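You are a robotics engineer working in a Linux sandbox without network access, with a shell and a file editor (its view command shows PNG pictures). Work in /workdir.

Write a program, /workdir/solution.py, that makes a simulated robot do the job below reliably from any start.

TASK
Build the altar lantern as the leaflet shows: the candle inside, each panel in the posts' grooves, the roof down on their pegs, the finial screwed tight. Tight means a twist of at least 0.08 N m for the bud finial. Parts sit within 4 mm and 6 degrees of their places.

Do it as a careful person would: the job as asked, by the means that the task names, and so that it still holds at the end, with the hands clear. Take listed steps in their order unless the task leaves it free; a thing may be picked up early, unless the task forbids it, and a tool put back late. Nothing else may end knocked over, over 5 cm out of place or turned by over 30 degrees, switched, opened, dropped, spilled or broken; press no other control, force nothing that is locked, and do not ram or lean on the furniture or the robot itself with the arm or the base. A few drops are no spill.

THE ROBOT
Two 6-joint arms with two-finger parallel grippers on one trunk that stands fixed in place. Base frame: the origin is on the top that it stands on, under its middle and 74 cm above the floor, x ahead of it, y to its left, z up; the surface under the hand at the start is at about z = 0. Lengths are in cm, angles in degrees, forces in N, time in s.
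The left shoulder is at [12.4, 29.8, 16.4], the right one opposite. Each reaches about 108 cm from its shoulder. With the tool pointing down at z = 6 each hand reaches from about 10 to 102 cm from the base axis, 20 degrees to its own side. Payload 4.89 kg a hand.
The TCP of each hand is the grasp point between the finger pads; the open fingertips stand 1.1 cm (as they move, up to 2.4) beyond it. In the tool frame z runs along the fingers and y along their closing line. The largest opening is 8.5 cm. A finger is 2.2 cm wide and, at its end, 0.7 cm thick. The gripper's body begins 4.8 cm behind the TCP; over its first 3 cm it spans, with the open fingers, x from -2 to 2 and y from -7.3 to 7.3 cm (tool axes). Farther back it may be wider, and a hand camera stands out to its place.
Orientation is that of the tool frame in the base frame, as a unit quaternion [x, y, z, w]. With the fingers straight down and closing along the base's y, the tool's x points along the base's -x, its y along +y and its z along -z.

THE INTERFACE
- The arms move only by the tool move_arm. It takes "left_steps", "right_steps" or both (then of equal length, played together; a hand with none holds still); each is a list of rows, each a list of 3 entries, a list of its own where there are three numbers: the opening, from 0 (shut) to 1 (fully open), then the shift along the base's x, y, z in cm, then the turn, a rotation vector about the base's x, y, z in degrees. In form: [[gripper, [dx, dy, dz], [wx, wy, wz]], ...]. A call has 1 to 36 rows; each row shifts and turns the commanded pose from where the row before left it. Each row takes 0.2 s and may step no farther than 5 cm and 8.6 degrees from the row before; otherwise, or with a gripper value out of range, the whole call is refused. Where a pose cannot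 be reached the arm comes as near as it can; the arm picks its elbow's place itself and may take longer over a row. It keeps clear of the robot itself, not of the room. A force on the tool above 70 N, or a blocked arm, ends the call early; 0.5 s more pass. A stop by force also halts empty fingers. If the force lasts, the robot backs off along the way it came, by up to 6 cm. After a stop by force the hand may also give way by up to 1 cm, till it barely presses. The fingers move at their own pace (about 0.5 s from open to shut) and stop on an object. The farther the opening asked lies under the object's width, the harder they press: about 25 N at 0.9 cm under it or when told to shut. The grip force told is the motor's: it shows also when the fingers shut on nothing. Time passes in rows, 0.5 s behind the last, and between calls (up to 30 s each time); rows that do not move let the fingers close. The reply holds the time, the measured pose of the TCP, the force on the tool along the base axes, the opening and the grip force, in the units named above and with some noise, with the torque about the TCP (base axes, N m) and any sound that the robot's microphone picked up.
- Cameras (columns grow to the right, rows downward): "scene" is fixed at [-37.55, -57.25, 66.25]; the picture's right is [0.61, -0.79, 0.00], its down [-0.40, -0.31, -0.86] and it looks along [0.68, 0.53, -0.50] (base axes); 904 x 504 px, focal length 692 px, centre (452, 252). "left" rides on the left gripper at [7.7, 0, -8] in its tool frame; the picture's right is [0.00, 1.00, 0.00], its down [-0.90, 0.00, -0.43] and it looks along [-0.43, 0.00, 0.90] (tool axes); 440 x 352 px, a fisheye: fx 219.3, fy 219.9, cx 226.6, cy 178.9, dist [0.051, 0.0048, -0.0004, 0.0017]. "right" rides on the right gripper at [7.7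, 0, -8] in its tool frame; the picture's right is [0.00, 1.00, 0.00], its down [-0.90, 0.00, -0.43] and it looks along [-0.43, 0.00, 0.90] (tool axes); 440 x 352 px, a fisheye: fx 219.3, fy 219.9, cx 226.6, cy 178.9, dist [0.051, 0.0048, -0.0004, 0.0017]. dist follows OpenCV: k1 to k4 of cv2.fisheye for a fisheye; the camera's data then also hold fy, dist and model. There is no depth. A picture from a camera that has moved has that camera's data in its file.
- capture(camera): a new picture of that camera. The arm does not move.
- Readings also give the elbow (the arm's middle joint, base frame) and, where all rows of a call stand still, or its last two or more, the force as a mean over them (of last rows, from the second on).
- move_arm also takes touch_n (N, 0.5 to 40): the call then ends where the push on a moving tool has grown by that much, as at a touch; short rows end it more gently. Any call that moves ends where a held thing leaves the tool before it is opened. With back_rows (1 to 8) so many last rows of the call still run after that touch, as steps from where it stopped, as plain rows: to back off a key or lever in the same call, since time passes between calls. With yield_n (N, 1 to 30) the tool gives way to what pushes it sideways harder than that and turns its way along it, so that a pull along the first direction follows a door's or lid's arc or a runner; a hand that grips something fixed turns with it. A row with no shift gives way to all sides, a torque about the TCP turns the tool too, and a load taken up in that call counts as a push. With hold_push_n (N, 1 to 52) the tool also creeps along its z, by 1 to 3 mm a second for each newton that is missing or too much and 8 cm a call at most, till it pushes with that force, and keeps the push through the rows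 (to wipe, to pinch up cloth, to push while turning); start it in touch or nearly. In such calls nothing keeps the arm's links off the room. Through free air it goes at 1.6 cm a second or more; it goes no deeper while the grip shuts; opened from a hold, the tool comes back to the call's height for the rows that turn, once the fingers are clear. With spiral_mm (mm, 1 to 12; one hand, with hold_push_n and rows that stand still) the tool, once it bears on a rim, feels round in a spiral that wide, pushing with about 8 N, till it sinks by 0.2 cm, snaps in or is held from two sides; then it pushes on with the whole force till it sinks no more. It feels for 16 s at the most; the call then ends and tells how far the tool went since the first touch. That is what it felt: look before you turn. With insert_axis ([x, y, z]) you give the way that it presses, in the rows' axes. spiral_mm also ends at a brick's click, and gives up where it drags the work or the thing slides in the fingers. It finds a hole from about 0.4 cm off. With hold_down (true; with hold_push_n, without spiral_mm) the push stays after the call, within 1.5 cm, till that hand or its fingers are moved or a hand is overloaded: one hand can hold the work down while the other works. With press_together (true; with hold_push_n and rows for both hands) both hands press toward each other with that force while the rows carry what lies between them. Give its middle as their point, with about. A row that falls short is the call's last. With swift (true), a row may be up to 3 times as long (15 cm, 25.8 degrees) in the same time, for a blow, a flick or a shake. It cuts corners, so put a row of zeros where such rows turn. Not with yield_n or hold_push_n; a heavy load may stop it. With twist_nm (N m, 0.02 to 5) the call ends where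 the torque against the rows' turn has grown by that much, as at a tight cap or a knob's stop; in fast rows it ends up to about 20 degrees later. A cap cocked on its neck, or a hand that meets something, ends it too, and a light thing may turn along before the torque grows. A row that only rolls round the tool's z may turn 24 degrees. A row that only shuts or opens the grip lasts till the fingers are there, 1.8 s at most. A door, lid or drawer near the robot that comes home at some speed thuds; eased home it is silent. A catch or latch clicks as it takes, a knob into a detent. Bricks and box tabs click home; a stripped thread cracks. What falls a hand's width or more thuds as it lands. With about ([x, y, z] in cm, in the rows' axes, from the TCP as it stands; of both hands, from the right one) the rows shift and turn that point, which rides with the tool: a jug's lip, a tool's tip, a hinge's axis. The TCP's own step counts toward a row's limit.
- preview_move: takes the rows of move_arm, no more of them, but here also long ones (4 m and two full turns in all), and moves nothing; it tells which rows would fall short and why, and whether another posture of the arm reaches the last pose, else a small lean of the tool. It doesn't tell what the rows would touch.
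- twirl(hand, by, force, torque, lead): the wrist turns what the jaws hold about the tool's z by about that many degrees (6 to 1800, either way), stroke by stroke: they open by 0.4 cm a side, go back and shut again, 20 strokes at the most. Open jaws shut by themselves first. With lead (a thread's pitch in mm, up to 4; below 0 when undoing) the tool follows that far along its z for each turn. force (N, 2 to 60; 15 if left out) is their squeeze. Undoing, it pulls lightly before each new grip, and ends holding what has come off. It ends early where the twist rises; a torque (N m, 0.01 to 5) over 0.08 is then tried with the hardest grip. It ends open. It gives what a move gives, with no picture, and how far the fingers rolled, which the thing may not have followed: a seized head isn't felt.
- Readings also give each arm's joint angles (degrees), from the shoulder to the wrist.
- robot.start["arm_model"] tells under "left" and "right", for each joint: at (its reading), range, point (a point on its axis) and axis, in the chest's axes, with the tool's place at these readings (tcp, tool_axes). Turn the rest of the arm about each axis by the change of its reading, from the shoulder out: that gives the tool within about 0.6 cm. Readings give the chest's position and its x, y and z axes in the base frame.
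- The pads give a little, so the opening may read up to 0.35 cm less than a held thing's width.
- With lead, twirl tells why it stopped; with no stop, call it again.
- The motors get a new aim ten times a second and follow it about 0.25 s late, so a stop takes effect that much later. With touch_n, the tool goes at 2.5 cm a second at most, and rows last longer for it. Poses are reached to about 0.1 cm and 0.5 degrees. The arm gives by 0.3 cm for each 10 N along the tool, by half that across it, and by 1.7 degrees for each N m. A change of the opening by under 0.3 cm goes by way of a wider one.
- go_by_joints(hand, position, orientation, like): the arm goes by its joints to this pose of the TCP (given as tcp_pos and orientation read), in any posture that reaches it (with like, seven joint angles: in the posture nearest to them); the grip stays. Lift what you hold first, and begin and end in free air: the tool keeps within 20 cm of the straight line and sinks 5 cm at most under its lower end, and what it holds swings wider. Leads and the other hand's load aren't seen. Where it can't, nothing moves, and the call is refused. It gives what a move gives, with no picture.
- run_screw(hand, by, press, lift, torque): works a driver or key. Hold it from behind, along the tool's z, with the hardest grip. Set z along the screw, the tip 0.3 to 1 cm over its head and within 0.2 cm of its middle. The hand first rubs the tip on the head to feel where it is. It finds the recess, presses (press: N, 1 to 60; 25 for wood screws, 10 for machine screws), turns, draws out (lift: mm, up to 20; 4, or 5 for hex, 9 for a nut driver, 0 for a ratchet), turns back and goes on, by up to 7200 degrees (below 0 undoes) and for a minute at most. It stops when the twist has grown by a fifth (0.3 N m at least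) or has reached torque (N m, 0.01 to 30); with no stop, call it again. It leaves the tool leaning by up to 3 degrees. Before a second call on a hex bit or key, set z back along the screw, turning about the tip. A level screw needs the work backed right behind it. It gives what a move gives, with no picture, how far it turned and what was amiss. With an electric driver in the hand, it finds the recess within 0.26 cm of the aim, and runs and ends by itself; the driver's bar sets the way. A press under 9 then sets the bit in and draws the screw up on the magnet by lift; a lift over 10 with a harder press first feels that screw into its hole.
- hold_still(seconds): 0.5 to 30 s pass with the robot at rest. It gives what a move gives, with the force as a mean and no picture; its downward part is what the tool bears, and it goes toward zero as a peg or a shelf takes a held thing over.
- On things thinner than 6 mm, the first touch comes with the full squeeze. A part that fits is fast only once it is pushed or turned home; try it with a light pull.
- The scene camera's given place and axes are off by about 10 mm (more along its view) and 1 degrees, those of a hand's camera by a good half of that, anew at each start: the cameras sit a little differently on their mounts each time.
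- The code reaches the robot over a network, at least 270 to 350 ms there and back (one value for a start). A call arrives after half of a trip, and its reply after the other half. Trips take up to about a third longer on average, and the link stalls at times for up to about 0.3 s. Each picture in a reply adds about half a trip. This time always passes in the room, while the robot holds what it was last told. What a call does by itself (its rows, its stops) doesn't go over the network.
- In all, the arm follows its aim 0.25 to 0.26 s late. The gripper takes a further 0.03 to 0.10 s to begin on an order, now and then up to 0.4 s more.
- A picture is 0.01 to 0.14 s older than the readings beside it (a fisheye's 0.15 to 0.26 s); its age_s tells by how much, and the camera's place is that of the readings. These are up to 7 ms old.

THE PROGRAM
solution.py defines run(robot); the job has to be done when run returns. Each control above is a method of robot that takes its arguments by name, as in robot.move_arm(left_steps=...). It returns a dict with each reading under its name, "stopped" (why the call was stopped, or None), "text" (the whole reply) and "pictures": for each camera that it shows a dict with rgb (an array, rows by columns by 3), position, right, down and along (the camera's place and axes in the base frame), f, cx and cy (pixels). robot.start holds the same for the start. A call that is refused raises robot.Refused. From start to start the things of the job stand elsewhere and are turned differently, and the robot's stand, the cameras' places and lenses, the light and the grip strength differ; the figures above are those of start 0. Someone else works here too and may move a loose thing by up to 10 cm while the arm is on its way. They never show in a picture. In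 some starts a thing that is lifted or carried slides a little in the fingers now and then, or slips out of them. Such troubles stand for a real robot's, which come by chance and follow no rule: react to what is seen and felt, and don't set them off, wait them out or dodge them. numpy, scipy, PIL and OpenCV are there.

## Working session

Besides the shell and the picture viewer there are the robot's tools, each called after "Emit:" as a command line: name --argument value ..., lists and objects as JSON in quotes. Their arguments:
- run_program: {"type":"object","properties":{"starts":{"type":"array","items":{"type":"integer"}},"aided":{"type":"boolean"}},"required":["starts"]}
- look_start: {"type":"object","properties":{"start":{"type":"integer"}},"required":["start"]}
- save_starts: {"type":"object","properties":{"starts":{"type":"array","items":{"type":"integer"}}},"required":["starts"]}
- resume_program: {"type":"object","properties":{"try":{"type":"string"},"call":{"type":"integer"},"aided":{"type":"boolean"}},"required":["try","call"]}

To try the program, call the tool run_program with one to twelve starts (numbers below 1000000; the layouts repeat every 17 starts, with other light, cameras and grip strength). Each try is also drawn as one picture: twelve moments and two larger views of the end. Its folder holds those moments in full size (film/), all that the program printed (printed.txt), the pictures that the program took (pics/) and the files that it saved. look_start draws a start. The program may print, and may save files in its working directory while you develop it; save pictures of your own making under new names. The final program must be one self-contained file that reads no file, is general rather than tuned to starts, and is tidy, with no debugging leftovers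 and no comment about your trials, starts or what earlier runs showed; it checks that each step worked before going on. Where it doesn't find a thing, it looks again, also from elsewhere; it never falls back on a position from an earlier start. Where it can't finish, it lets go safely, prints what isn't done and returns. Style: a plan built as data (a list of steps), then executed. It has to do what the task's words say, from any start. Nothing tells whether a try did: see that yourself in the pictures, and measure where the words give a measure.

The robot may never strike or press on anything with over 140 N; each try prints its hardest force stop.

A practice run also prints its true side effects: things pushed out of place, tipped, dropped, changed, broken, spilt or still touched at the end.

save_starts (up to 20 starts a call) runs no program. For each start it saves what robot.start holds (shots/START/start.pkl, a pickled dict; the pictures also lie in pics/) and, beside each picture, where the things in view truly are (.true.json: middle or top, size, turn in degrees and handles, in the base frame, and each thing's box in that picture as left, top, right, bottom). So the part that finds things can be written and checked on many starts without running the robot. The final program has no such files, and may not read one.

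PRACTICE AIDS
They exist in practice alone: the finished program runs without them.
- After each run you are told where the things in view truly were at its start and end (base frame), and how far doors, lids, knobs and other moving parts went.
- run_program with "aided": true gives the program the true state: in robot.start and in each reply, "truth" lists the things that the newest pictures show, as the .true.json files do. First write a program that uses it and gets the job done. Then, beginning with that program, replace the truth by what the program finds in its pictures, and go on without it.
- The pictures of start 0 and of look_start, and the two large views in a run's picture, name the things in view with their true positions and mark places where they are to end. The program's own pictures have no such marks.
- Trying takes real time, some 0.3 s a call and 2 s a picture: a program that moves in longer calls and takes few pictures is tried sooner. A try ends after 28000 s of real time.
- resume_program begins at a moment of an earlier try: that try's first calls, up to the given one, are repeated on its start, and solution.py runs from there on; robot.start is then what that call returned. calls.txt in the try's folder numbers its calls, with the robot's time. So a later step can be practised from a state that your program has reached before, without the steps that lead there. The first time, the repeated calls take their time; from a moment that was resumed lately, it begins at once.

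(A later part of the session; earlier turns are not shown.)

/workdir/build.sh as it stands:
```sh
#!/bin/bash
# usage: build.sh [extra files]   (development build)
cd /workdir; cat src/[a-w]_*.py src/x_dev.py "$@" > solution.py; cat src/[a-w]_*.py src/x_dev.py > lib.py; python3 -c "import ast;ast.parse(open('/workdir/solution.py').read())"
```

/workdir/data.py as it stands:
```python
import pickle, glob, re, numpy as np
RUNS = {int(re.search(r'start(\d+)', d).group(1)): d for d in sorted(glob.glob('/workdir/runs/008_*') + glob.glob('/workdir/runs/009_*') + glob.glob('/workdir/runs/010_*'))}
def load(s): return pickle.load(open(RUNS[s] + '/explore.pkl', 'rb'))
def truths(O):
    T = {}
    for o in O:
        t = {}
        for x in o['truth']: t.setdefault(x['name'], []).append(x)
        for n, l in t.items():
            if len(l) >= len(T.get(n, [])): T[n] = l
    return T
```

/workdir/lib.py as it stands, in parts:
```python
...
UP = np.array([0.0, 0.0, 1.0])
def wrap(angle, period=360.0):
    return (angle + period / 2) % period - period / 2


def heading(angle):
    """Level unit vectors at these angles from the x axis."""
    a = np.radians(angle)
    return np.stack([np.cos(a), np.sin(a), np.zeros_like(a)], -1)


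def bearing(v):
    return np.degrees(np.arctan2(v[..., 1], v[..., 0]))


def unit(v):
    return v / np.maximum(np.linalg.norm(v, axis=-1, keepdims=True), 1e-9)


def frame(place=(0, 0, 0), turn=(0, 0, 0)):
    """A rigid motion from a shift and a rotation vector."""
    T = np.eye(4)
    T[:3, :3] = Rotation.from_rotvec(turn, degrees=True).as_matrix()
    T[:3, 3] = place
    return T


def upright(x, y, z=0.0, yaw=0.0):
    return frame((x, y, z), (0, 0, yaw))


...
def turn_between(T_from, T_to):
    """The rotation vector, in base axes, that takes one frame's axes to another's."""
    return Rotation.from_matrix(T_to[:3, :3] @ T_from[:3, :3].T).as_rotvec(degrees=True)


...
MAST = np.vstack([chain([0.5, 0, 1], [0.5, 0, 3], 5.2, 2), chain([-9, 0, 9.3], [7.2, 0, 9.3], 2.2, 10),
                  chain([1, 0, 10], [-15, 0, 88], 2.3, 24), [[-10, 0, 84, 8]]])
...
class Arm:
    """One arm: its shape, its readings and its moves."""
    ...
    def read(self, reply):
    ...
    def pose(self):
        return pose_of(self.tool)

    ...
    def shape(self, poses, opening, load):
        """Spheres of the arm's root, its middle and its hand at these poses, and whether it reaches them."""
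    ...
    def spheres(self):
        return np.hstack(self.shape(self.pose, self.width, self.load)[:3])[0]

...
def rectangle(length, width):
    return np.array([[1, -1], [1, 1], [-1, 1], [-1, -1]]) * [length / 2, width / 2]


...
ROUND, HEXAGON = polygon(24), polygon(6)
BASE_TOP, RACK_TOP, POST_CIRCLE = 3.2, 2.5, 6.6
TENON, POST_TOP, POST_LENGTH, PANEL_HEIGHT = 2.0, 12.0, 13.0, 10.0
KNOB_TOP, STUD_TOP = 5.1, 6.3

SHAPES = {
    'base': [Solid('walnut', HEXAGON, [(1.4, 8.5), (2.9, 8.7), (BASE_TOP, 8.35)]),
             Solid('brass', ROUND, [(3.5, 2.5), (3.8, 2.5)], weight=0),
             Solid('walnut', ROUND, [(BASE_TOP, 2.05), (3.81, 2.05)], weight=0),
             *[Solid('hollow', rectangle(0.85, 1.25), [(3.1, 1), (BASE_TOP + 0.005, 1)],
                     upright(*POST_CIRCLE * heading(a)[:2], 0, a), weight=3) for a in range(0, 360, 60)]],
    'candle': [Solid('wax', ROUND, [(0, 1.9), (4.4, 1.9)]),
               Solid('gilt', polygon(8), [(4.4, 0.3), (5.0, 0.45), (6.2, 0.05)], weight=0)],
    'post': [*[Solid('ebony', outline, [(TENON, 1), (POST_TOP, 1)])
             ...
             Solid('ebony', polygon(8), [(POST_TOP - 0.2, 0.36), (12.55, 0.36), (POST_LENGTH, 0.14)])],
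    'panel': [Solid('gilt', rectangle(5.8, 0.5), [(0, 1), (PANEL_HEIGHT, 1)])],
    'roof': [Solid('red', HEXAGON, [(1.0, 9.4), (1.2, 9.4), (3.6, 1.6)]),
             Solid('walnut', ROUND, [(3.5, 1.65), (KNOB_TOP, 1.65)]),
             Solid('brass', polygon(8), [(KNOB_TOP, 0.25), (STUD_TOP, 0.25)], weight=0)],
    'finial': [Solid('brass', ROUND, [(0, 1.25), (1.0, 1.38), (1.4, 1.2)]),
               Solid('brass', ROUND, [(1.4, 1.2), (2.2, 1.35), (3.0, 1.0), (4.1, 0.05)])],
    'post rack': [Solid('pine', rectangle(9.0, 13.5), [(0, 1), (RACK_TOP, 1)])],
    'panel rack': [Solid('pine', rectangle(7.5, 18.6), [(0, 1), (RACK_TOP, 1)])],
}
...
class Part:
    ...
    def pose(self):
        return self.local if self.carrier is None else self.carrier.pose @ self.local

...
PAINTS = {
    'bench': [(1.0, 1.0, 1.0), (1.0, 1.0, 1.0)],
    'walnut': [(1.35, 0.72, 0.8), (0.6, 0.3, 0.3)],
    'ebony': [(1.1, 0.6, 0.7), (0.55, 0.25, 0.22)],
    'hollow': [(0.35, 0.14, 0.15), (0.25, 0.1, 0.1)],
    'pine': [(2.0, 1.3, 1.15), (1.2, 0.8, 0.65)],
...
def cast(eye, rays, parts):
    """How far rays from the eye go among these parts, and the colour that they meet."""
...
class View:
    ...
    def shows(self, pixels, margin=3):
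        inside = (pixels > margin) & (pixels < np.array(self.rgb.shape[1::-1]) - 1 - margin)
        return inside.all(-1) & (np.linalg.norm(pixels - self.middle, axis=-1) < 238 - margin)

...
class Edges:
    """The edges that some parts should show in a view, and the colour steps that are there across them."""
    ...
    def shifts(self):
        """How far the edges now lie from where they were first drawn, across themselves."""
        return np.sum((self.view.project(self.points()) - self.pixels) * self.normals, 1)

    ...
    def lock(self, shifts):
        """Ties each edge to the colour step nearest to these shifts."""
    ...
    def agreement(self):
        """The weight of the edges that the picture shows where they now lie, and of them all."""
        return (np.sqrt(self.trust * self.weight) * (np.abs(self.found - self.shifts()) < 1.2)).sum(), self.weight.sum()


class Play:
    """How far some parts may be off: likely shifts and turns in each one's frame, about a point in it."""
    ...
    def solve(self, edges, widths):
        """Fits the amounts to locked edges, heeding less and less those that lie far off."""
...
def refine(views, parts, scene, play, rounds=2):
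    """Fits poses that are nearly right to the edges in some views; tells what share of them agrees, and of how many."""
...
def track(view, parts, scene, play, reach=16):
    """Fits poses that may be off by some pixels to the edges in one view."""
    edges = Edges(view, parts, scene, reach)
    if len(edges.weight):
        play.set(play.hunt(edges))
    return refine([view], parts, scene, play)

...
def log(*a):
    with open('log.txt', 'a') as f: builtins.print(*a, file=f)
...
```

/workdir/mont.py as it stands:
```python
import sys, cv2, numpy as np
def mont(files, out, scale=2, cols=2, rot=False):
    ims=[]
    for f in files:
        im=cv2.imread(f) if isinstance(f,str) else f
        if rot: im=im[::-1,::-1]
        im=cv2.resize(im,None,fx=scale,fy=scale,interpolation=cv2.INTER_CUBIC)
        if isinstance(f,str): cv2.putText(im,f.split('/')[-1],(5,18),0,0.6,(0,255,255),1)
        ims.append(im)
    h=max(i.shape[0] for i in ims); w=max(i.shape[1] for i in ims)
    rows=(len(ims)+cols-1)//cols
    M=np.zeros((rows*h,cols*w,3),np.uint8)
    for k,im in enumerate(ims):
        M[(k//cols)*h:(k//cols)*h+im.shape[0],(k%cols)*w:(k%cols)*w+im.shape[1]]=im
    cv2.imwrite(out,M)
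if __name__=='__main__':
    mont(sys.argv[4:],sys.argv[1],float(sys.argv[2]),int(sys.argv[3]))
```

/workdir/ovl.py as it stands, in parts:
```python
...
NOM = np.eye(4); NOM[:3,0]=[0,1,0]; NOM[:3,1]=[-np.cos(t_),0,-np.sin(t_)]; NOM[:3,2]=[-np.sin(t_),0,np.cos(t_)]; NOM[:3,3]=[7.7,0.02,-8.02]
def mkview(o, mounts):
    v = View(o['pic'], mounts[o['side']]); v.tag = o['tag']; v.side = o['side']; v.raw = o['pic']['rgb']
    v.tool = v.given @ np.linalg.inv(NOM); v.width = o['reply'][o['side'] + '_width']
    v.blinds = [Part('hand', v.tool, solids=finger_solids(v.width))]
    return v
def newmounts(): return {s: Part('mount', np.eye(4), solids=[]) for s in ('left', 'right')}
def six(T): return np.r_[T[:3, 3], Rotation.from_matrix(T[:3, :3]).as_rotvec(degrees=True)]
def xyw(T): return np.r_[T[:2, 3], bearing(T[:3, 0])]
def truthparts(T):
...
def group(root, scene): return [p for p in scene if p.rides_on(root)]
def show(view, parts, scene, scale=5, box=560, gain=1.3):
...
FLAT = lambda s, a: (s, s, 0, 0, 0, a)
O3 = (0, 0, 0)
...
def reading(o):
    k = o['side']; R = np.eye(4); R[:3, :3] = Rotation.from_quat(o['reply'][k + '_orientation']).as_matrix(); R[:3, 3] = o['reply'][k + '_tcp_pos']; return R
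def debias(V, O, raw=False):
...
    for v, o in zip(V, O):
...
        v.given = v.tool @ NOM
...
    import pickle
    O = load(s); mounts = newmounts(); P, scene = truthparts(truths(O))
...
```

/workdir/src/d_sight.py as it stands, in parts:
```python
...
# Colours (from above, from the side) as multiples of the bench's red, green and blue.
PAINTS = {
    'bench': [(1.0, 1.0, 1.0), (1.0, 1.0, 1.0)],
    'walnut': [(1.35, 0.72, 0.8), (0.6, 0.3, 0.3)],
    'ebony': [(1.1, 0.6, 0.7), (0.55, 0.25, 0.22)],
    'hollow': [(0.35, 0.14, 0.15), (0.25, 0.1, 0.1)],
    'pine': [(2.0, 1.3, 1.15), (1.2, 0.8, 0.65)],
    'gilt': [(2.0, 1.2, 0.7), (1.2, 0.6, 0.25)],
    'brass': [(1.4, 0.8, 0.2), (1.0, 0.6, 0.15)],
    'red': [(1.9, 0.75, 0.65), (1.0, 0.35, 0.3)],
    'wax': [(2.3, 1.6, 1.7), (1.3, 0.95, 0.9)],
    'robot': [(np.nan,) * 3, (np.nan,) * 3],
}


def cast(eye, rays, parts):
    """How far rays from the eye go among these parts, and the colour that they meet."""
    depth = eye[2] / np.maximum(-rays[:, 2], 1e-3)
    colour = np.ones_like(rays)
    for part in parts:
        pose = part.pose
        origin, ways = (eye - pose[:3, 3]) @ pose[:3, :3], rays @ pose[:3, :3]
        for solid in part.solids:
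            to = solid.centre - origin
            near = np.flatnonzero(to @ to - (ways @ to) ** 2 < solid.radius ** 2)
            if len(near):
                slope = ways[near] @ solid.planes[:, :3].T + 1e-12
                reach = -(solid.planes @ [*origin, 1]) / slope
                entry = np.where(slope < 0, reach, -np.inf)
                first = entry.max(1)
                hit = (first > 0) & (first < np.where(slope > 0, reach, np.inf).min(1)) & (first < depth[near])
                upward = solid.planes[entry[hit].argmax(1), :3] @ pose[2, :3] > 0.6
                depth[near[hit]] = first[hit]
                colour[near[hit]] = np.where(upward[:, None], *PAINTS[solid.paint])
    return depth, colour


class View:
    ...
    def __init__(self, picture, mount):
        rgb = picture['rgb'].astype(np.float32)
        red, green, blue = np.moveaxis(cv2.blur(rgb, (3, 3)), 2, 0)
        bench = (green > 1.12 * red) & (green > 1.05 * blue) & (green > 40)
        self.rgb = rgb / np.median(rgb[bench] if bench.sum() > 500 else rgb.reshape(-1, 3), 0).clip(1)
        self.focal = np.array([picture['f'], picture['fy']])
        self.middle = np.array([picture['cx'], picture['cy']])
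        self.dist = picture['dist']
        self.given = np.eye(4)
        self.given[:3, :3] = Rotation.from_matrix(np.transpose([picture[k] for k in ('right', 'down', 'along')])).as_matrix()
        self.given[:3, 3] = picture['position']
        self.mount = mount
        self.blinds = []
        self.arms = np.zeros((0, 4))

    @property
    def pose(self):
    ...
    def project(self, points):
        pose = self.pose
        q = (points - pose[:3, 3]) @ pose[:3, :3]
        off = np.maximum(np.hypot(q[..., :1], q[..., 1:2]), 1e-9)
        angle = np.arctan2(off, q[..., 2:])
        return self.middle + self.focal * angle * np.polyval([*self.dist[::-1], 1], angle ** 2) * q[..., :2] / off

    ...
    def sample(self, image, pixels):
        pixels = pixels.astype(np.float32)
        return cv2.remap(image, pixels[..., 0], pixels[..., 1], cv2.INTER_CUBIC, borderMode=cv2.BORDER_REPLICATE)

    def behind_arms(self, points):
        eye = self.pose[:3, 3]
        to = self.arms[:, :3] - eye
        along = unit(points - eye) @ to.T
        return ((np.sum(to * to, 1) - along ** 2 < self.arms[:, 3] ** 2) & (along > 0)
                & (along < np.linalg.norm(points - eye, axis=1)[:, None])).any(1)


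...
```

```bash
cd /workdir && python3 - <<'EOF'
s = open('ovl.py').read()
a = s.index('def debias')
s = s[:a] + '''def debias(V, O, raw=False):
    m = np.median([turn_between(v.tool, reading(o)) for v, o in zip(V, O)], 0)
    for v, o in zip(V, O):
        v.tool[:3, 3] = reading(o)[:3, 3]; v.tool[:3, :3] = frame(turn=m)[:3, :3] @ v.tool[:3, :3]
        v.given = v.tool @ NOM
    return m, ''
def dataset(s):
    import pickle
    O = load(s); mounts = newmounts(); P, scene = truthparts(truths(O))
    for k, m in pickle.load(open('cal.pkl', 'rb'))[s].items(): mounts[k].local = m
    V = [mkview(o, mounts) for o in O]; debias(V, O)
    return V, P, scene, mounts
'''
open('ovl.py', 'w').write(s)
EOF
python3 t4.py | cut -c1-170 | head -6
cat > t6.py <<'EOF'
from ovl import *
import sys
ims = []
for s in map(int, sys.argv[1:]):
    V, P, scene, mounts = dataset(s)
    for tag, k in (('lantern post', 'post rack'), ('pierced panel', 'panel rack'), ('lantern roof', 'roof'), ('bud finial', 'finial'), ('battery candle', 'candle')):
        for v in [v for v in V if v.tag == tag][:1]:
            T0 = xyw(P[k].pose); G = group(P[k], scene)
            q = track(v, G, scene, Play((P[k], FLAT(0.3, 2 if k not in ('finial', 'candle') else 0), O3)))
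            print(s, k, np.array(q), xyw(P[k].pose) - T0); ims.append(show(v, G, scene, box=400))
mont(ims, 'view/a.png', 1, 5)
EOF
python3 t6.py 20 21 28
```

```text
17 4 10 q 0.94 base-truth [-0.03  0.01  0.31] bias [-0.08  0.01  0.03]  scatter mm [0.41 0.39 0.27]
18 8 14 q 0.93 base-truth [ 0.04 -0.    0.31] bias [-0.06  0.08 -0.02]  scatter mm [0.27 0.2  0.18]
19 8 16 q 0.93 base-truth [0.01 0.05 0.46] bias [-0.   -0.07  0.02]  scatter mm [0.26 0.24 0.12]
20 8 16 q 0.93 base-truth [0.05 0.03 0.54] bias [ 0.05  0.05 -0.06]  scatter mm [0.29 0.31 0.09]
21 8 15 q 0.92 base-truth [-0.04  0.03 -0.44] bias [-0.02 -0.06  0.02]  scatter mm [0.24 0.27 0.09]
22 6 14 q 0.93 base-truth [-0.    0.03 -0.29] bias [ 0.01  0.   -0.02]  scatter mm [0.2  0.23 0.09]
20 post rack [  0.89 789.17] [0.05 0.01 0.02]
20 panel rack [  0.87 591.09] [-0.07 -0.05 -0.11]
20 roof [  0.61 256.78] [-0.11 -0.   -0.23]
20 finial [ 1. 32.] [-0.11  0.01  0.  ]
20 candle [ 0.94 48.35] [-0.04 -0.06  0.  ]
21 post rack [  0.9  778.65] [-0.03  0.02 -0.02]
21 panel rack [  0.82 593.97] [-0.06 -0.04  0.46]
21 roof [  0.61 256.41] [-0.08  0.05  0.25]
21 finial [ 1. 32.] [-0.14  0.04  0.  ]
21 candle [ 0.99 49.14] [-0.1   0.06  0.  ]
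28 post rack [  0.91 750.64] [ 0.04  0.04 -0.31]
28 panel rack [  0.86 600.86] [-0.07 -0.03 -0.03]
28 roof [  0.66 284.39] [-0.07  0.   -0.45]
28 finial [ 1.   31.83] [-0.14  0.04  0.  ]
28 candle [ 0.58 48.49] [-0.02 -0.08  0.  ]
```

View /workdir/view/a.png

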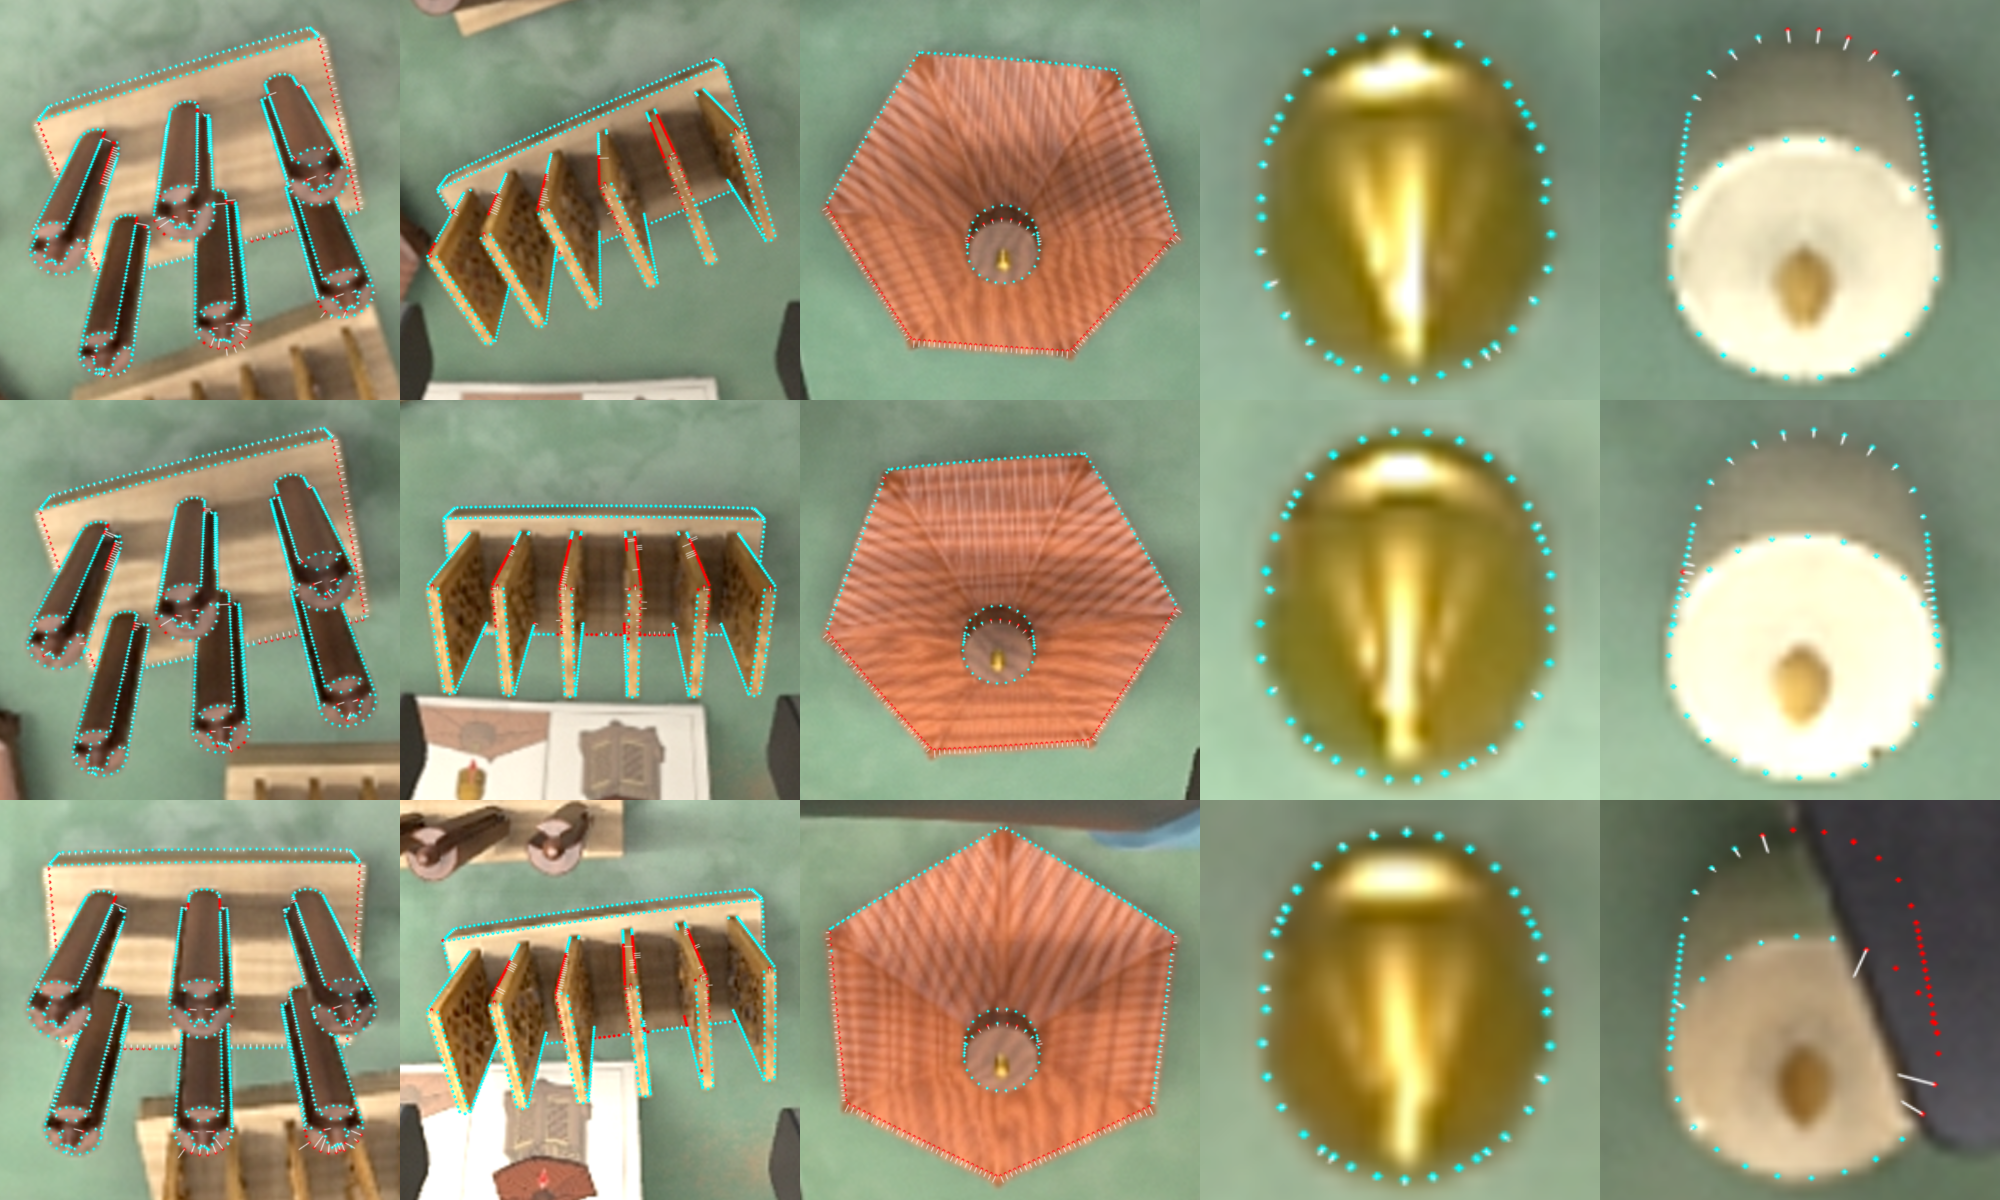

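```bash
cd /workdir && cat > t7.py <<'EOF'
# regress edge residuals on per-group (dr, dz)
from ovl import *
import sys, collections
def outward(kind, p):
    if kind in ('base', 'roof') and np.hypot(*p[:2]) > 7.2:
        return heading(np.floor(bearing(p) / 60) * 60 + 30)
    return unit(p * [1, 1, 0])
def classify(kind, p):
    r = np.hypot(*p[:2]); z = round(p[2], 2)
    if kind == 'base':
        if r > 7.2: return (f'rim z{z}' if z in LV[kind] else None), outward(kind, p)
        a = round(bearing(p) / 60) * 60; u = p @ heading(a) - 6.6; w = p @ heading(a + 90)
        if abs(abs(u) - 0.425) < 0.01: return 'mortise ' + ('out' if u > 0 else 'in'), heading(a) * np.sign(u)
        return 'mortise side', heading(a + 90) * np.sign(w)
    if kind.endswith('rack'):
        h = SHAPES[kind][0].corners.max(0)
        if z not in LV[kind]: return None, 0
        return (f'x z{z}', np.array([np.sign(p[0]), 0, 0])) if abs(abs(p[0]) - h[0]) < 0.01 else (f'y z{z}', np.array([0, np.sign(p[1]), 0]))
    if kind == 'panel':
        h = SHAPES[kind][0].corners.max(0)
        if z not in LV[kind]: return 'side', np.array([np.sign(p[0]), 0, 0])
        return (f'x z{z}', np.array([np.sign(p[0]), 0, 0])) if abs(abs(p[0]) - h[0]) < 0.01 else (f'y z{z}', np.array([0, np.sign(p[1]), 0]))
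    if kind == 'post' and 0.5 < r < 0.9: return None, 0
    if z in LV[kind]: return f'z{z} r{r:.0f}' if kind != 'roof' else f'z{z}', outward(kind, p)
    return 'rising %d r%.1f' % (np.searchsorted(sorted(LV[kind]), z), r if kind == 'post' else 0), outward(kind, p)
LV = {k: {round(z, 2) for s in S for z in s.corners[:, 2]} for k, S in SHAPES.items()}
rows = collections.defaultdict(list)
kinds = sys.argv[1:]
for s in sorted(RUNS):
    V, P, scene, mounts = dataset(s)
    for k in kinds:
        G = group(P[k], scene); W = [v for v in V if np.linalg.norm(v.pose[:3, 3] - P[k].pose[:3, 3]) < 42]
        if k in ('base', 'post rack', 'panel rack', 'roof'):
            refine(W, G, scene, Play((P[k], FLAT(0.002, 1), O3)), 1)
        for v in W:
            e = Edges(v, G, scene, 6)
            if len(e.weight) < 10: continue
            e.lock(np.zeros(len(e.weight)))
            if e.agreement()[0] < 0.35 * e.weight.sum(): continue
            cl = [classify(G[o].kind, p) for o, p in zip(e.owner, e.local)]
            D = np.array([np.zeros(3) + c[1] for c in cl]); L = e.local
            e.local = L + 0.01 * D; a = e.shifts() / 0.01; e.local = L + 0.01 * UP; b = e.shifts() / 0.01
            for c, o, ai, bi, f, t in zip(cl, e.owner, a, b, e.found, e.trust):
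                if c[0] and t > 0: rows[G[o].kind, c[0]].append((ai, bi, f, t))
for key in sorted(rows):
    R = np.array(rows[key])
    if len(R) < 60: continue
    A = R[:, :2]; x = np.zeros(2)
    for w in (3, 2, 1, 1, 0.7, 0.7):
        h = R[:, 3] / (1 + ((R[:, 2] - A @ x) / w) ** 2) ** 2; N = A.T @ (h[:, None] * A); x = np.linalg.solve(N + np.eye(2) * 3, A.T @ (h * R[:, 2]))
    print(key, len(R), 'dr %.3f dz %.3f' % tuple(x), 'sd', np.round(np.sqrt(np.diag(np.linalg.inv(N + np.eye(2) * 3))), 3).tolist(), 'res %.2f' % np.median(np.abs(R[:, 2] - A @ x)))
EOF
time python3 t7.py base roof candle finial 'post rack' 'panel rack'
```

```text
('base', 'mortise in') 4541 dr -0.046 dz 0.016 sd [0.001, 0.004] res 0.22
('base', 'mortise out') 4655 dr -0.035 dz 0.002 sd [0.002, 0.004] res 0.23
('base', 'mortise side') 3832 dr -0.036 dz -0.000 sd [0.001, 0.004] res 0.19
('base', 'rim z1.4') 4471 dr 0.053 dz -0.372 sd [0.005, 0.021] res 0.48
('base', 'rim z2.9') 21505 dr -0.048 dz 0.083 sd [0.002, 0.004] res 0.21
('base', 'rim z3.2') 1079 dr 0.112 dz -0.044 sd [0.072, 0.062] res 0.11
('candle', 'rising 1 r0.0') 2750 dr -0.012 dz 0.012 sd [0.004, 0.577] res 0.27
('candle', 'z0.0 r2') 1155 dr -0.023 dz 0.267 sd [0.01, 0.028] res 0.38
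('candle', 'z4.4 r2') 2187 dr 0.033 dz -0.189 sd [0.003, 0.007] res 0.24
('finial', 'rising 1 r0.0') 497 dr 0.044 dz -0.005 sd [0.075, 0.573] res 0.30
('finial', 'rising 3 r0.0') 116 dr 0.034 dz -0.006 sd [0.108, 0.567] res 0.21
('finial', 'rising 4 r0.0') 290 dr -0.035 dz -0.014 sd [0.232, 0.529] res 0.23
('finial', 'rising 5 r0.0') 216 dr 0.000 dz 0.001 sd [0.378, 0.437] res 0.37
('finial', 'z0.0 r1') 821 dr 0.097 dz 0.147 sd [0.013, 0.028] res 0.20
('finial', 'z1.0 r1') 349 dr -0.037 dz 0.016 sd [0.009, 0.082] res 0.27
('finial', 'z2.2 r1') 614 dr -0.038 dz -0.093 sd [0.008, 0.037] res 0.24
('finial', 'z3.0 r1') 386 dr -0.075 dz 0.002 sd [0.048, 0.08] res 0.22
('panel', 'side') 21295 dr -0.017 dz 0.073 sd [0.002, 0.576] res 0.32
('panel', 'x z10.0') 822 dr -0.110 dz 0.024 sd [0.006, 0.01] res 0.27
('panel', 'y z10.0') 15569 dr 0.030 dz 0.042 sd [0.001, 0.002] res 0.25
('panel rack', 'x z0.0') 5148 dr 0.048 dz 0.029 sd [0.005, 0.014] res 0.20
('panel rack', 'x z2.5') 8013 dr 0.069 dz -0.301 sd [0.002, 0.005] res 0.16
('panel rack', 'y z0.0') 2215 dr 0.005 dz -0.028 sd [0.007, 0.016] res 0.30
('panel rack', 'y z2.5') 3193 dr 0.015 dz -0.302 sd [0.003, 0.008] res 0.20
('post', 'rising 3 r1.0') 2212 dr -0.019 dz 0.007 sd [0.005, 0.577] res 0.23
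('post', 'rising 4 r1.0') 54003 dr -0.022 dz 0.276 sd [0.001, 0.573] res 0.27
('post', 'rising 5 r0.4') 72 dr 0.010 dz 0.000 sd [0.017, 0.577] res 0.24
('post', 'rising 5 r1.0') 1771 dr -0.002 dz -0.002 sd [0.004, 0.577] res 0.38
('post', 'rising 6 r0.4') 809 dr 0.022 dz 0.010 sd [0.006, 0.577] res 0.42
('post', 'rising 7 r0.4') 766 dr 0.020 dz 0.003 sd [0.006, 0.577] res 0.33
('post', 'rising 8 r0.2') 414 dr -0.008 dz 0.000 sd [0.254, 0.519] res 0.47
('post', 'z12.0 r0') 1598 dr -0.040 dz 0.013 sd [0.005, 0.007] res 0.30
('post', 'z12.0 r1') 7219 dr 0.001 dz 0.034 sd [0.002, 0.003] res 0.33
('post', 'z12.55 r0') 765 dr 0.027 dz -0.085 sd [0.009, 0.039] res 0.38
('post', 'z13.0 r0') 2508 dr 0.009 dz 0.010 sd [0.003, 0.006] res 0.39
('post', 'z2.0 r1') 4803 dr -0.018 dz -0.057 sd [0.004, 0.009] res 0.16
('post rack', 'x z0.0') 4203 dr -0.122 dz -0.024 sd [0.005, 0.015] res 0.20
('post rack', 'x z2.5') 7750 dr -0.089 dz -0.103 sd [0.002, 0.005] res 0.19
('post rack', 'y z0.0') 3311 dr 0.246 dz -0.005 sd [0.005, 0.012] res 0.22
('post rack', 'y z2.5') 5127 dr 0.257 dz -0.094 sd [0.002, 0.005] res 0.18
('roof', 'rising 1 r0.0') 273 dr 0.048 dz 0.000 sd [0.017, 0.577] res 0.27
('roof', 'rising 4 r0.0') 746 dr 0.049 dz 0.002 sd [0.007, 0.577] res 0.28
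('roof', 'z1.0') 6591 dr 0.081 dz 0.051 sd [0.004, 0.009] res 0.29
('roof', 'z1.2') 15209 dr 0.127 dz 0.260 sd [0.002, 0.003] res 0.26
('roof', 'z3.5') 858 dr 0.085 dz 0.065 sd [0.012, 0.021] res 0.35
('roof', 'z5.1') 1685 dr -0.042 dz 0.074 sd [0.005, 0.007] res 0.27
real	1m36.513s
user	1m33.069s
sys	0m1.042s
```

```bash
cd /workdir && python3 - <<'EOF'
s = open('src/c_shapes.py').read()
s = s.replace("BASE_TOP, RACK_TOP, POST_CIRCLE = 3.2, 2.5, 6.6", "BASE_TOP, POST_CIRCLE = 3.2, 6.6")
s = s.replace("[(1.4, 8.5), (2.9, 8.7), (BASE_TOP, 8.35)]", "[(1.0, 8.55), (3.0, 8.65), (BASE_TOP, 8.45)]")
s = s.replace("rectangle(0.85, 1.25)", "rectangle(0.78, 1.18)")
s = s.replace("[(0, 1.9), (4.4, 1.9)]", "[(0.1, 1.88), (4.2, 1.92)]").replace("[(4.4, 0.3), (5.0, 0.45), (6.2, 0.05)]", "[(4.2, 0.3), (5.0, 0.45), (6.2, 0.05)]")
s = s.replace("rectangle(5.8, 0.5)", "rectangle(5.76, 0.52)")
s = s.replace("[(1.0, 9.4), (1.2, 9.4), (3.6, 1.6)]", "[(1.05, 9.5), (1.45, 9.55), (3.6, 1.6)]").replace("[(3.5, 1.65), (KNOB_TOP, 1.65)]", "[(3.55, 1.72), (KNOB_TOP, 1.62)]").replace("KNOB_TOP, STUD_TOP = 5.1, 6.3", "KNOB_TOP, STUD_TOP = 5.2, 6.3")
s = s.replace("[(0, 1.25), (1.0, 1.38), (1.4, 1.2)]", "[(0.1, 1.33), (1.0, 1.35), (1.4, 1.2)]").replace("[(1.4, 1.2), (2.2, 1.35), (3.0, 1.0), (4.1, 0.05)]", "[(1.4, 1.2), (2.1, 1.31), (3.0, 0.93), (4.1, 0.05)]")
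s = s.replace("rectangle(9.0, 13.5), [(0, 1), (RACK_TOP, 1)]", "rectangle(8.8, 14.0), [(0, 1), (2.4, 1)]").replace("rectangle(7.5, 18.6), [(0, 1), (RACK_TOP, 1)]", "rectangle(7.6, 18.6), [(0, 1), (2.2, 1)]")
open('src/c_shapes.py', 'w').write(s)
EOF
./build.sh; python3 t4.py | cut -c1-170 | head -17 | awk '{print $1,$5,$7,$8,$9,$10,$(NF-2),$(NF-1),$NF}' | column -c 200
cat > t8.py <<'EOF'
from ovl import *
import lib, collections
ids = {k: i for i, k in enumerate(PAINTS)}
for k in PAINTS: lib.PAINTS[k] = [(ids[k] + 2, 0, 0), (ids[k] + 2, 1, 0)]
S = collections.defaultdict(list)
def rays(v, px):
    p = (px - v.middle) / v.focal; r = np.linalg.norm(p, axis=1).clip(1e-6); a = r.copy()
    for _ in range(5): a = r / np.polyval([*v.dist[::-1], 1], a * a)
    return np.c_[p / r[:, None] * np.sin(a)[:, None], np.cos(a)] @ v.pose[:3, :3].T
for s in sorted(RUNS):
    V, P, scene, mounts = dataset(s); acc = collections.defaultdict(list)
    for v in V[::2]:
        g = np.stack(np.meshgrid(np.arange(0, 440, 2), np.arange(0, 352, 2)), -1)
        d, c = cast(v.pose[:3, 3], rays(v, g.reshape(-1, 2).astype(float)), scene + v.blinds)
        lab = (c[:, 0] * 2 + c[:, 1]).reshape(g.shape[:2]).astype(np.uint8); ok = (cv2.erode(lab, np.ones((3, 3))) == cv2.dilate(lab, np.ones((3, 3)))) & v.shows(g)
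        for k, i in ids.items():
            for j in (0, 1):
                m = ok & (lab == (i + 2) * 2 + j)
                if m.any(): acc[k, j].append(v.rgb[::2, ::2][m])
    for k, l in acc.items(): S[k].append(np.vstack(l))
    S['abs', 0].append(np.array([v.raw[100, 200] / v.rgb[100, 200].clip(1e-3) for v in V]))
for k in sorted(S):
    A = np.vstack([a[np.random.randint(len(a), size=2000)] for a in S[k]]).clip(0.02); L = np.c_[np.log(A[:, 0] / A[:, 1]), np.log(A[:, 2] / A[:, 1]), np.log(A[:, 1])]
    print(k, np.median(A, 0), 'lrg,lbg,lg 15/50/85%', *np.percentile(L, [15, 50, 85], axis=0).T)
EOF
python3 t8.py
```

```text
('abs', 0) [ 88. 108.  88.] lrg,lbg,lg 15/50/85% [-0.25 -0.21 -0.18] [-0.24 -0.21 -0.18] [4.56 4.68 4.83]
('brass', 0) [1.25 0.73 0.21] lrg,lbg,lg 15/50/85% [0.39 0.5  0.56] [-1.6  -1.24 -0.58] [-0.52 -0.32  0.24]
('brass', 1) [0.9  0.59 0.16] lrg,lbg,lg 15/50/85% [0.36 0.42 0.48] [-1.71 -1.3  -0.84] [-0.71 -0.52 -0.3 ]
('ebony', 0) [1.31 0.83 0.92] lrg,lbg,lg 15/50/85% [0.4  0.45 0.55] [0.01 0.1  0.12] [-0.54 -0.18 -0.02]
('ebony', 1) [0.59 0.29 0.22] lrg,lbg,lg 15/50/85% [0.61 0.71 0.78] [-0.4  -0.3  -0.17] [-1.5  -1.23 -0.98]
('gilt', 0) [2.   1.21 0.83] lrg,lbg,lg 15/50/85% [0.46 0.51 0.56] [-0.49 -0.37 -0.26] [-0.1   0.19  0.32]
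('gilt', 1) [0.91 0.47 0.24] lrg,lbg,lg 15/50/85% [0.59 0.67 0.83] [-1.13 -0.69 -0.49] [-1.3  -0.77 -0.37]
('hollow', 0) [0.24 0.09 0.07] lrg,lbg,lg 15/50/85% [0.42 0.96 1.4 ] [-0.51 -0.13  0.14] [-3.38 -2.41 -1.08]
('hollow', 1) [0.23 0.08 0.04] lrg,lbg,lg 15/50/85% [0.77 1.01 1.29] [-0.97 -0.56 -0.15] [-3.34 -2.49 -1.96]
('pine', 0) [1.51 0.98 0.89] lrg,lbg,lg 15/50/85% [0.39 0.43 0.46] [-0.14 -0.1  -0.07] [-0.49 -0.02  0.23]
('pine', 1) [0.93 0.61 0.52] lrg,lbg,lg 15/50/85% [0.39 0.42 0.44] [-0.25 -0.18 -0.13] [-0.81 -0.49 -0.29]
('red', 0) [1.82 0.81 0.7 ] lrg,lbg,lg 15/50/85% [0.71 0.81 0.89] [-0.24 -0.12 -0.03] [-0.45 -0.21 -0.02]
('robot', 1) [0.38 0.29 0.33] lrg,lbg,lg 15/50/85% [0.2  0.26 0.36] [-0.02  0.1   0.2 ] [-1.77 -1.23  0.07]
('walnut', 0) [1.16 0.67 0.69] lrg,lbg,lg 15/50/85% [0.47 0.54 0.62] [-0.03  0.04  0.1 ] [-0.64 -0.4  -0.2 ]
('walnut', 1) [0.54 0.27 0.21] lrg,lbg,lg 15/50/85% [0.56 0.67 0.86] [-0.36 -0.24 -0.11] [-1.54 -1.31 -1.08]
('wax', 0) [2.57 1.94 2.05] lrg,lbg,lg 15/50/85% [0.24 0.28 0.31] [0.02 0.04 0.08] [0.49 0.66 0.76]
('wax', 1) [0.98 0.77 0.67] lrg,lbg,lg 15/50/85% [0.2  0.24 0.28] [-0.17 -0.13 -0.06] [-0.52 -0.27 -0.07]bash: column: command not found
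```

```bash
cd /workdir && python3 - <<'EOF'
s = open('src/d_sight.py').read()
a = s.index("PAINTS = {"); b = s.index("def cast")
s = s[:a] + '''PAINTS = {
    'walnut': [(1.16, 0.67, 0.69), (0.54, 0.27, 0.21)],
    'ebony': [(1.31, 0.83, 0.92), (0.59, 0.29, 0.22)],
    'hollow': [(0.26, 0.11, 0.09), (0.23, 0.09, 0.05)],
    'pine': [(1.6, 1.04, 0.94), (0.93, 0.61, 0.52)],
    'gilt': [(2.0, 1.21, 0.83), (0.91, 0.47, 0.24)],
    'brass': [(1.25, 0.76, 0.21), (0.9, 0.59, 0.16)],
    'red': [(1.82, 0.81, 0.7), (1.0, 0.42, 0.3)],
    'wax': [(2.5, 1.9, 2.0), (0.98, 0.77, 0.67)],
    'robot': [(np.nan,) * 3, (np.nan,) * 3],
}


''' + s[b:]
open('src/d_sight.py', 'w').write(s)
EOF
cat > src/e_survey.py <<'EOF'


# ---------------------------------------------------------------- finding things on the bench

def tones(rgb):
    """Two hues and the brightness of colours, as logarithms."""
    red, green, blue = np.moveaxis(np.log(np.asarray(rgb, np.float32) + 0.03), -1, 0)
    return np.stack([red - green, blue - green, green], -1)


def likeness(view, paint):
    """For each pixel, from 0 to 1, how much it looks like a paint or like the bench."""
    seen = tones(cv2.GaussianBlur(view.rgb, (0, 0), 0.7))
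    if paint == 'bench':
        return np.clip((0.16 - seen[..., 0]) / 0.06, 0, 1) * (np.abs(seen[..., 1]) < 0.2) * (seen[..., 2] > -1.2)
    spread = np.array([0.1, 0.45 if paint in ('brass', 'gilt') else 0.14, 0.6], np.float32)
    return np.max([np.exp(-0.5 * np.sum(((seen - tone) / spread) ** 2, -1)) for tone in tones(PAINTS[paint])], 0)


class Survey:
    """Level slices of the space over the bench, as several views show it."""

    CELL = 0.5
    GRID = np.stack(np.meshgrid(np.arange(-8, 64, CELL), np.arange(-62, 62, CELL), indexing='ij'), -1)

    def __init__(self, views):
        self.views = views
        self.images, self.sights, self.slices = {}, {}, {}

    def sight(self, z):
        """Where each view has the cells of a slice, and whether it sees them."""
        if z not in self.sights:
            points = np.dstack([self.GRID, np.full(self.GRID.shape[:2], z)])
            pixels = [view.project(points).astype(np.float32) for view in self.views]
            self.sights[z] = pixels, np.array([view.shows(p) & view.clear(p) for view, p in zip(self.views, pixels)])
        return self.sights[z]

    def slice(self, z, paint):
        """How much of a paint the cells show; for the bench, how surely some view looks through them."""
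        if paint not in self.images:
            self.images[paint] = [likeness(view, paint).astype(np.float32) for view in self.views]
        if (z, paint) not in self.slices:
            pixels, seen = self.sight(z)
            values = seen * np.array([view.sample(image, p) for view, image, p in zip(self.views, self.images[paint], pixels)])
            self.slices[z, paint] = values.max(0).clip(0, 1) if paint == 'bench' else values.sum(0) / seen.sum(0).clip(2)
        return self.slices[z, paint]

    def candidates(self, parts, levels, yaws, count=3):
        """The places (score, pose) where a group of parts, led by its first, fits best."""
        span = np.arange(-13, 13.1, self.CELL)
        window = np.stack(np.meshgrid(span, span, indexing='ij'), -1)
        scores = []
        for yaw in yaws:
            place = upright(0, 0, 0, yaw) @ np.linalg.inv(parts[0].pose)
            painted, free = [], []
            for z in levels:
                points = np.dstack([window, np.full(window.shape[:2], z), np.ones(window.shape[:2])])
                gaps = {}
                for part in parts:
                    local = points @ np.linalg.inv(place @ part.pose).T
                    for solid in part.solids:
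                        if solid.weight and solid.paint != 'hollow' and solid.corners[:, 2].min() < local[0, 0, 2] < solid.corners[:, 2].max():
                            gaps[solid.paint] = np.minimum(gaps.get(solid.paint, np.inf), (local @ solid.planes[1:-1].T).max(-1))
                for paint, gap in gaps.items():
                    painted.append(self.mean_under(self.slice(z, paint), gap < 0.05))
                gap = np.min(list(gaps.values()), 0)
                free.append(self.mean_under(self.slice(z, 'bench'), (gap > 0.9) & (gap < 2.2)))
                free.append(1 - self.mean_under(self.slice(z, 'bench'), gap < -0.2 + 0.3 * (gap.min() > -0.4)))
            scores.append(np.sqrt(np.prod(painted, 0).clip(0) ** (1 / len(painted))) * np.mean(free, 0) ** 2)
        best, turn = np.max(scores, 0), np.argmax(scores, 0)
        found = []
        for _ in range(count):
            cell = np.unravel_index(best.argmax(), best.shape)
            found.append((best[cell], upright(*self.GRID[cell], 0, yaws[turn[cell]])))
            best[np.linalg.norm(self.GRID - self.GRID[cell], axis=-1) < 3] = 0
        return found

    @staticmethod
    def mean_under(values, mask):
        return cv2.filter2D(values.astype(np.float32), -1, mask.astype(np.float32) / mask.sum(), borderType=cv2.BORDER_CONSTANT)

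    def heights(self):
        """For each cell, the height from which on the space over it is seen to be free."""
        top = np.zeros(self.GRID.shape[:2])
        for z in range(1, 31, 2):
            filled = cv2.morphologyEx((self.slice(z, 'bench') < 0.5).astype(np.uint8), cv2.MORPH_OPEN, np.ones((2, 2)))
            top[filled > 0] = z + 2
            del self.sights[z]
        return top
EOF
python3 - <<'EOF'
s = open('/workdir/src/d_sight.py').read()
s = s.replace('''    def behind_arms(self, points):''', '''    def rays(self, pixels):
        flat = (pixels - self.middle) / self.focal
        off = angle = np.maximum(np.linalg.norm(flat, axis=-1, keepdims=True), 1e-9)
        for _ in range(4):
            angle = off / np.polyval([*self.dist[::-1], 1], angle ** 2)
        return np.concatenate([flat / off * np.sin(angle), np.cos(angle)], -1) @ self.pose[:3, :3].T

    def clear(self, pixels):
        """Whether the robot leaves the sight free at these pixels."""
        if self.free is None:
            grid = np.stack(np.meshgrid(*[np.arange(2, size, 4.0) for size in self.rgb.shape[1::-1]]), -1)
            eye, rays = self.pose[:3, 3], self.rays(grid).reshape(-1, 3)
            hidden = np.isnan(cast(eye, rays, self.blinds)[1][:, 0]) | self.behind_arms(eye + 200 * rays)
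            self.free = (~hidden).reshape(grid.shape[:2]).astype(np.float32)
        return self.sample(self.free, pixels / 4 - 0.5) > 0.5

    def behind_arms(self, points):''').replace("        self.arms = np.zeros((0, 4))\n", "        self.arms = np.zeros((0, 4))\n        self.free = None\n")
open('/workdir/src/d_sight.py', 'w').write(s)
s = open('/workdir/ovl.py').read()
s = s.replace("    return v\ndef newmounts", """    if 'other' in o:
        class R: start = dict(o['other'], **o['reply']); start['arm_model'] = {'left': {'point': [[6, 42, 0]]}, 'right': {'point': [[6, -42, 0]]}}
        v.armlist = [Arm(R, k) for k in ('left', 'right')]
        v.arms = np.vstack([MAST] + [np.hstack(a.shape(a.pose, 8, a.load)[:2])[0][:-(8 if a.side == v.side else 1)] for a in v.armlist] + [a.spheres()[-17:] for a in v.armlist if a.side != v.side])
    return v
def newmounts""")
open('/workdir/ovl.py', 'w').write(s)
EOF
./build.sh; cat > t9.py <<'EOF'
from ovl import *
import time, sys
LEVELS = {'base': ((2,), range(0, 60, 6)), 'roof': ((2,), range(0, 60, 6)), 'candle': ((2, 4), [0]), 'finial': ((1.2, 2), [0]), 'post rack': ((2, 5, 10), range(-90, 90, 6)), 'panel rack': ((2, 5, 10), range(-90, 90, 6))}
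ims = []
for s in sorted(RUNS):
    O = load(s); mounts = newmounts(); P, scene = truthparts(truths(O)); t0 = time.time()
    V = [mkview(o, mounts) for o in O if o['tag'] in sys.argv[1:]]
    S = Survey(V); out = []
    for k, (lv, yaws) in LEVELS.items():
        c = S.candidates(group(P[k], scene), lv, list(yaws))
        e = xyw(c[0][1]) - xyw(P[k].pose); d = np.hypot(*e[:2]); a = wrap(e[2], 180 if 'rack' in k else 60) * (len(yaws) > 1)
        out.append('%s %.2f/%.2f %.1f %.0f%s' % (k[:4], c[0][0], c[1][0], d, a, '!!' if d > 2 else ''))
    H = S.heights(); ims.append(cv2.applyColorMap((H[::-1, ::-1] * 8).astype(np.uint8), cv2.COLORMAP_TURBO))
    print(s, len(V), ' | '.join(out), '%.0fs' % (time.time() - t0))
mont(ims, 'view/a.png', 1.5, 4)
EOF
python3 t9.py first mid
```

```text
17 9 base 0.74/0.43 0.7 -1 | roof 0.81/0.64 0.4 0 | cand 0.81/0.47 0.3 -0 | fini 0.32/0.21 0.6 -0 | post 0.47/0.31 0.3 -6 | pane 0.60/0.50 0.8 -2 16s
18 9 base 0.78/0.43 0.2 0 | roof 0.81/0.67 0.6 -6 | cand 0.70/0.43 0.3 0 | fini 0.59/0.19 0.1 -0 | post 0.53/0.34 0.0 -1 | pane 0.62/0.48 0.4 -0 15s
19 9 base 0.70/0.46 0.7 3 | roof 0.82/0.61 0.7 -1 | cand 0.46/0.44 57.9 -0!! | fini 0.20/0.20 34.8 0!! | post 0.53/0.33 0.3 -1 | pane 0.49/0.43 0.7 -0 14s
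20 9 base 0.82/0.45 0.3 2 | roof 0.83/0.65 0.7 4 | cand 0.78/0.43 0.2 0 | fini 0.61/0.19 0.2 -0 | post 0.58/0.34 0.7 2 | pane 0.59/0.43 0.1 0 15s
21 9 base 0.76/0.44 0.2 -1 | roof 0.82/0.62 0.2 8 | cand 0.57/0.47 0.0 0 | fini 0.37/0.21 0.1 -0 | post 0.51/0.34 0.4 -2 | pane 0.65/0.51 0.5 0 15s
22 9 base 0.79/0.45 0.6 -1 | roof 0.82/0.62 0.2 0 | cand 0.61/0.45 1.0 -0 | fini 0.24/0.19 0.3 -0 | post 0.46/0.31 0.5 0 | pane 0.60/0.46 0.3 0 14s
23 9 base 0.80/0.45 0.6 -3 | roof 0.83/0.64 0.1 1 | cand 0.71/0.43 0.2 0 | fini 0.54/0.22 0.3 -0 | post 0.51/0.32 0.4 -6 | pane 0.55/0.45 0.3 -5 15s
24 9 base 0.82/0.43 0.1 0 | roof 0.86/0.62 0.1 1 | cand 0.82/0.49 0.4 -0 | fini 0.71/0.22 0.1 -0 | post 0.56/0.34 0.5 0 | pane 0.64/0.48 0.4 -0 13s
25 9 base 0.75/0.43 0.6 4 | roof 0.82/0.63 0.5 2 | cand 0.48/0.38 50.5 0!! | fini 0.21/0.21 0.4 0 | post 0.54/0.32 1.1 -6 | pane 0.46/0.38 1.1 -3 13s
26 9 base 0.82/0.45 0.1 2 | roof 0.82/0.65 1.1 -5 | cand 0.77/0.44 0.9 0 | fini 0.60/0.20 0.6 0 | post 0.60/0.35 0.2 -0 | pane 0.64/0.51 0.1 4 12s
27 8 base 0.84/0.45 0.4 0 | roof 0.83/0.67 1.5 8 | cand 0.71/0.47 0.5 0 | fini 0.50/0.19 0.3 0 | post 0.57/0.34 0.3 7 | pane 0.58/0.43 0.3 -3 11s
28 9 base 0.78/0.43 0.2 0 | roof 0.82/0.66 0.4 0 | cand 0.72/0.48 0.1 0 | fini 0.58/0.27 0.6 0 | post 0.49/0.33 0.5 4 | pane 0.58/0.46 0.3 -8 13s
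29 9 base 0.79/0.45 0.1 3 | roof 0.82/0.71 1.4 0 | cand 0.68/0.45 0.1 -0 | fini 0.54/0.21 0.4 -0 | post 0.53/0.32 0.3 -6 | pane 0.64/0.49 0.2 3 10s
30 9 base 0.72/0.42 0.3 -3 | roof 0.82/0.67 0.4 0 | cand 0.59/0.51 0.3 -0 | fini 0.25/0.22 0.2 0 | post 0.52/0.37 0.8 -3 | pane 0.54/0.47 0.6 1 11s
31 8 base 0.80/0.47 0.6 1 | roof 0.84/0.64 0.0 0 | cand 0.63/0.40 1.4 -0 | fini 0.58/0.21 0.6 0 | post 0.51/0.36 0.7 -3 | pane 0.56/0.45 0.3 1 10s
32 9 base 0.69/0.44 0.4 0 | roof 0.80/0.63 1.1 -1 | cand 0.55/0.49 0.2 0 | fini 0.37/0.21 0.5 -0 | post 0.47/0.31 0.5 9 | pane 0.58/0.46 0.9 -4 10s
33 9 base 0.75/0.41 0.3 0 | roof 0.82/0.70 0.4 0 | cand 0.74/0.49 0.6 -0 | fini 0.58/0.23 0.2 -0 | post 0.58/0.33 0.1 -7 | pane 0.63/0.52 0.4 3 8s
```

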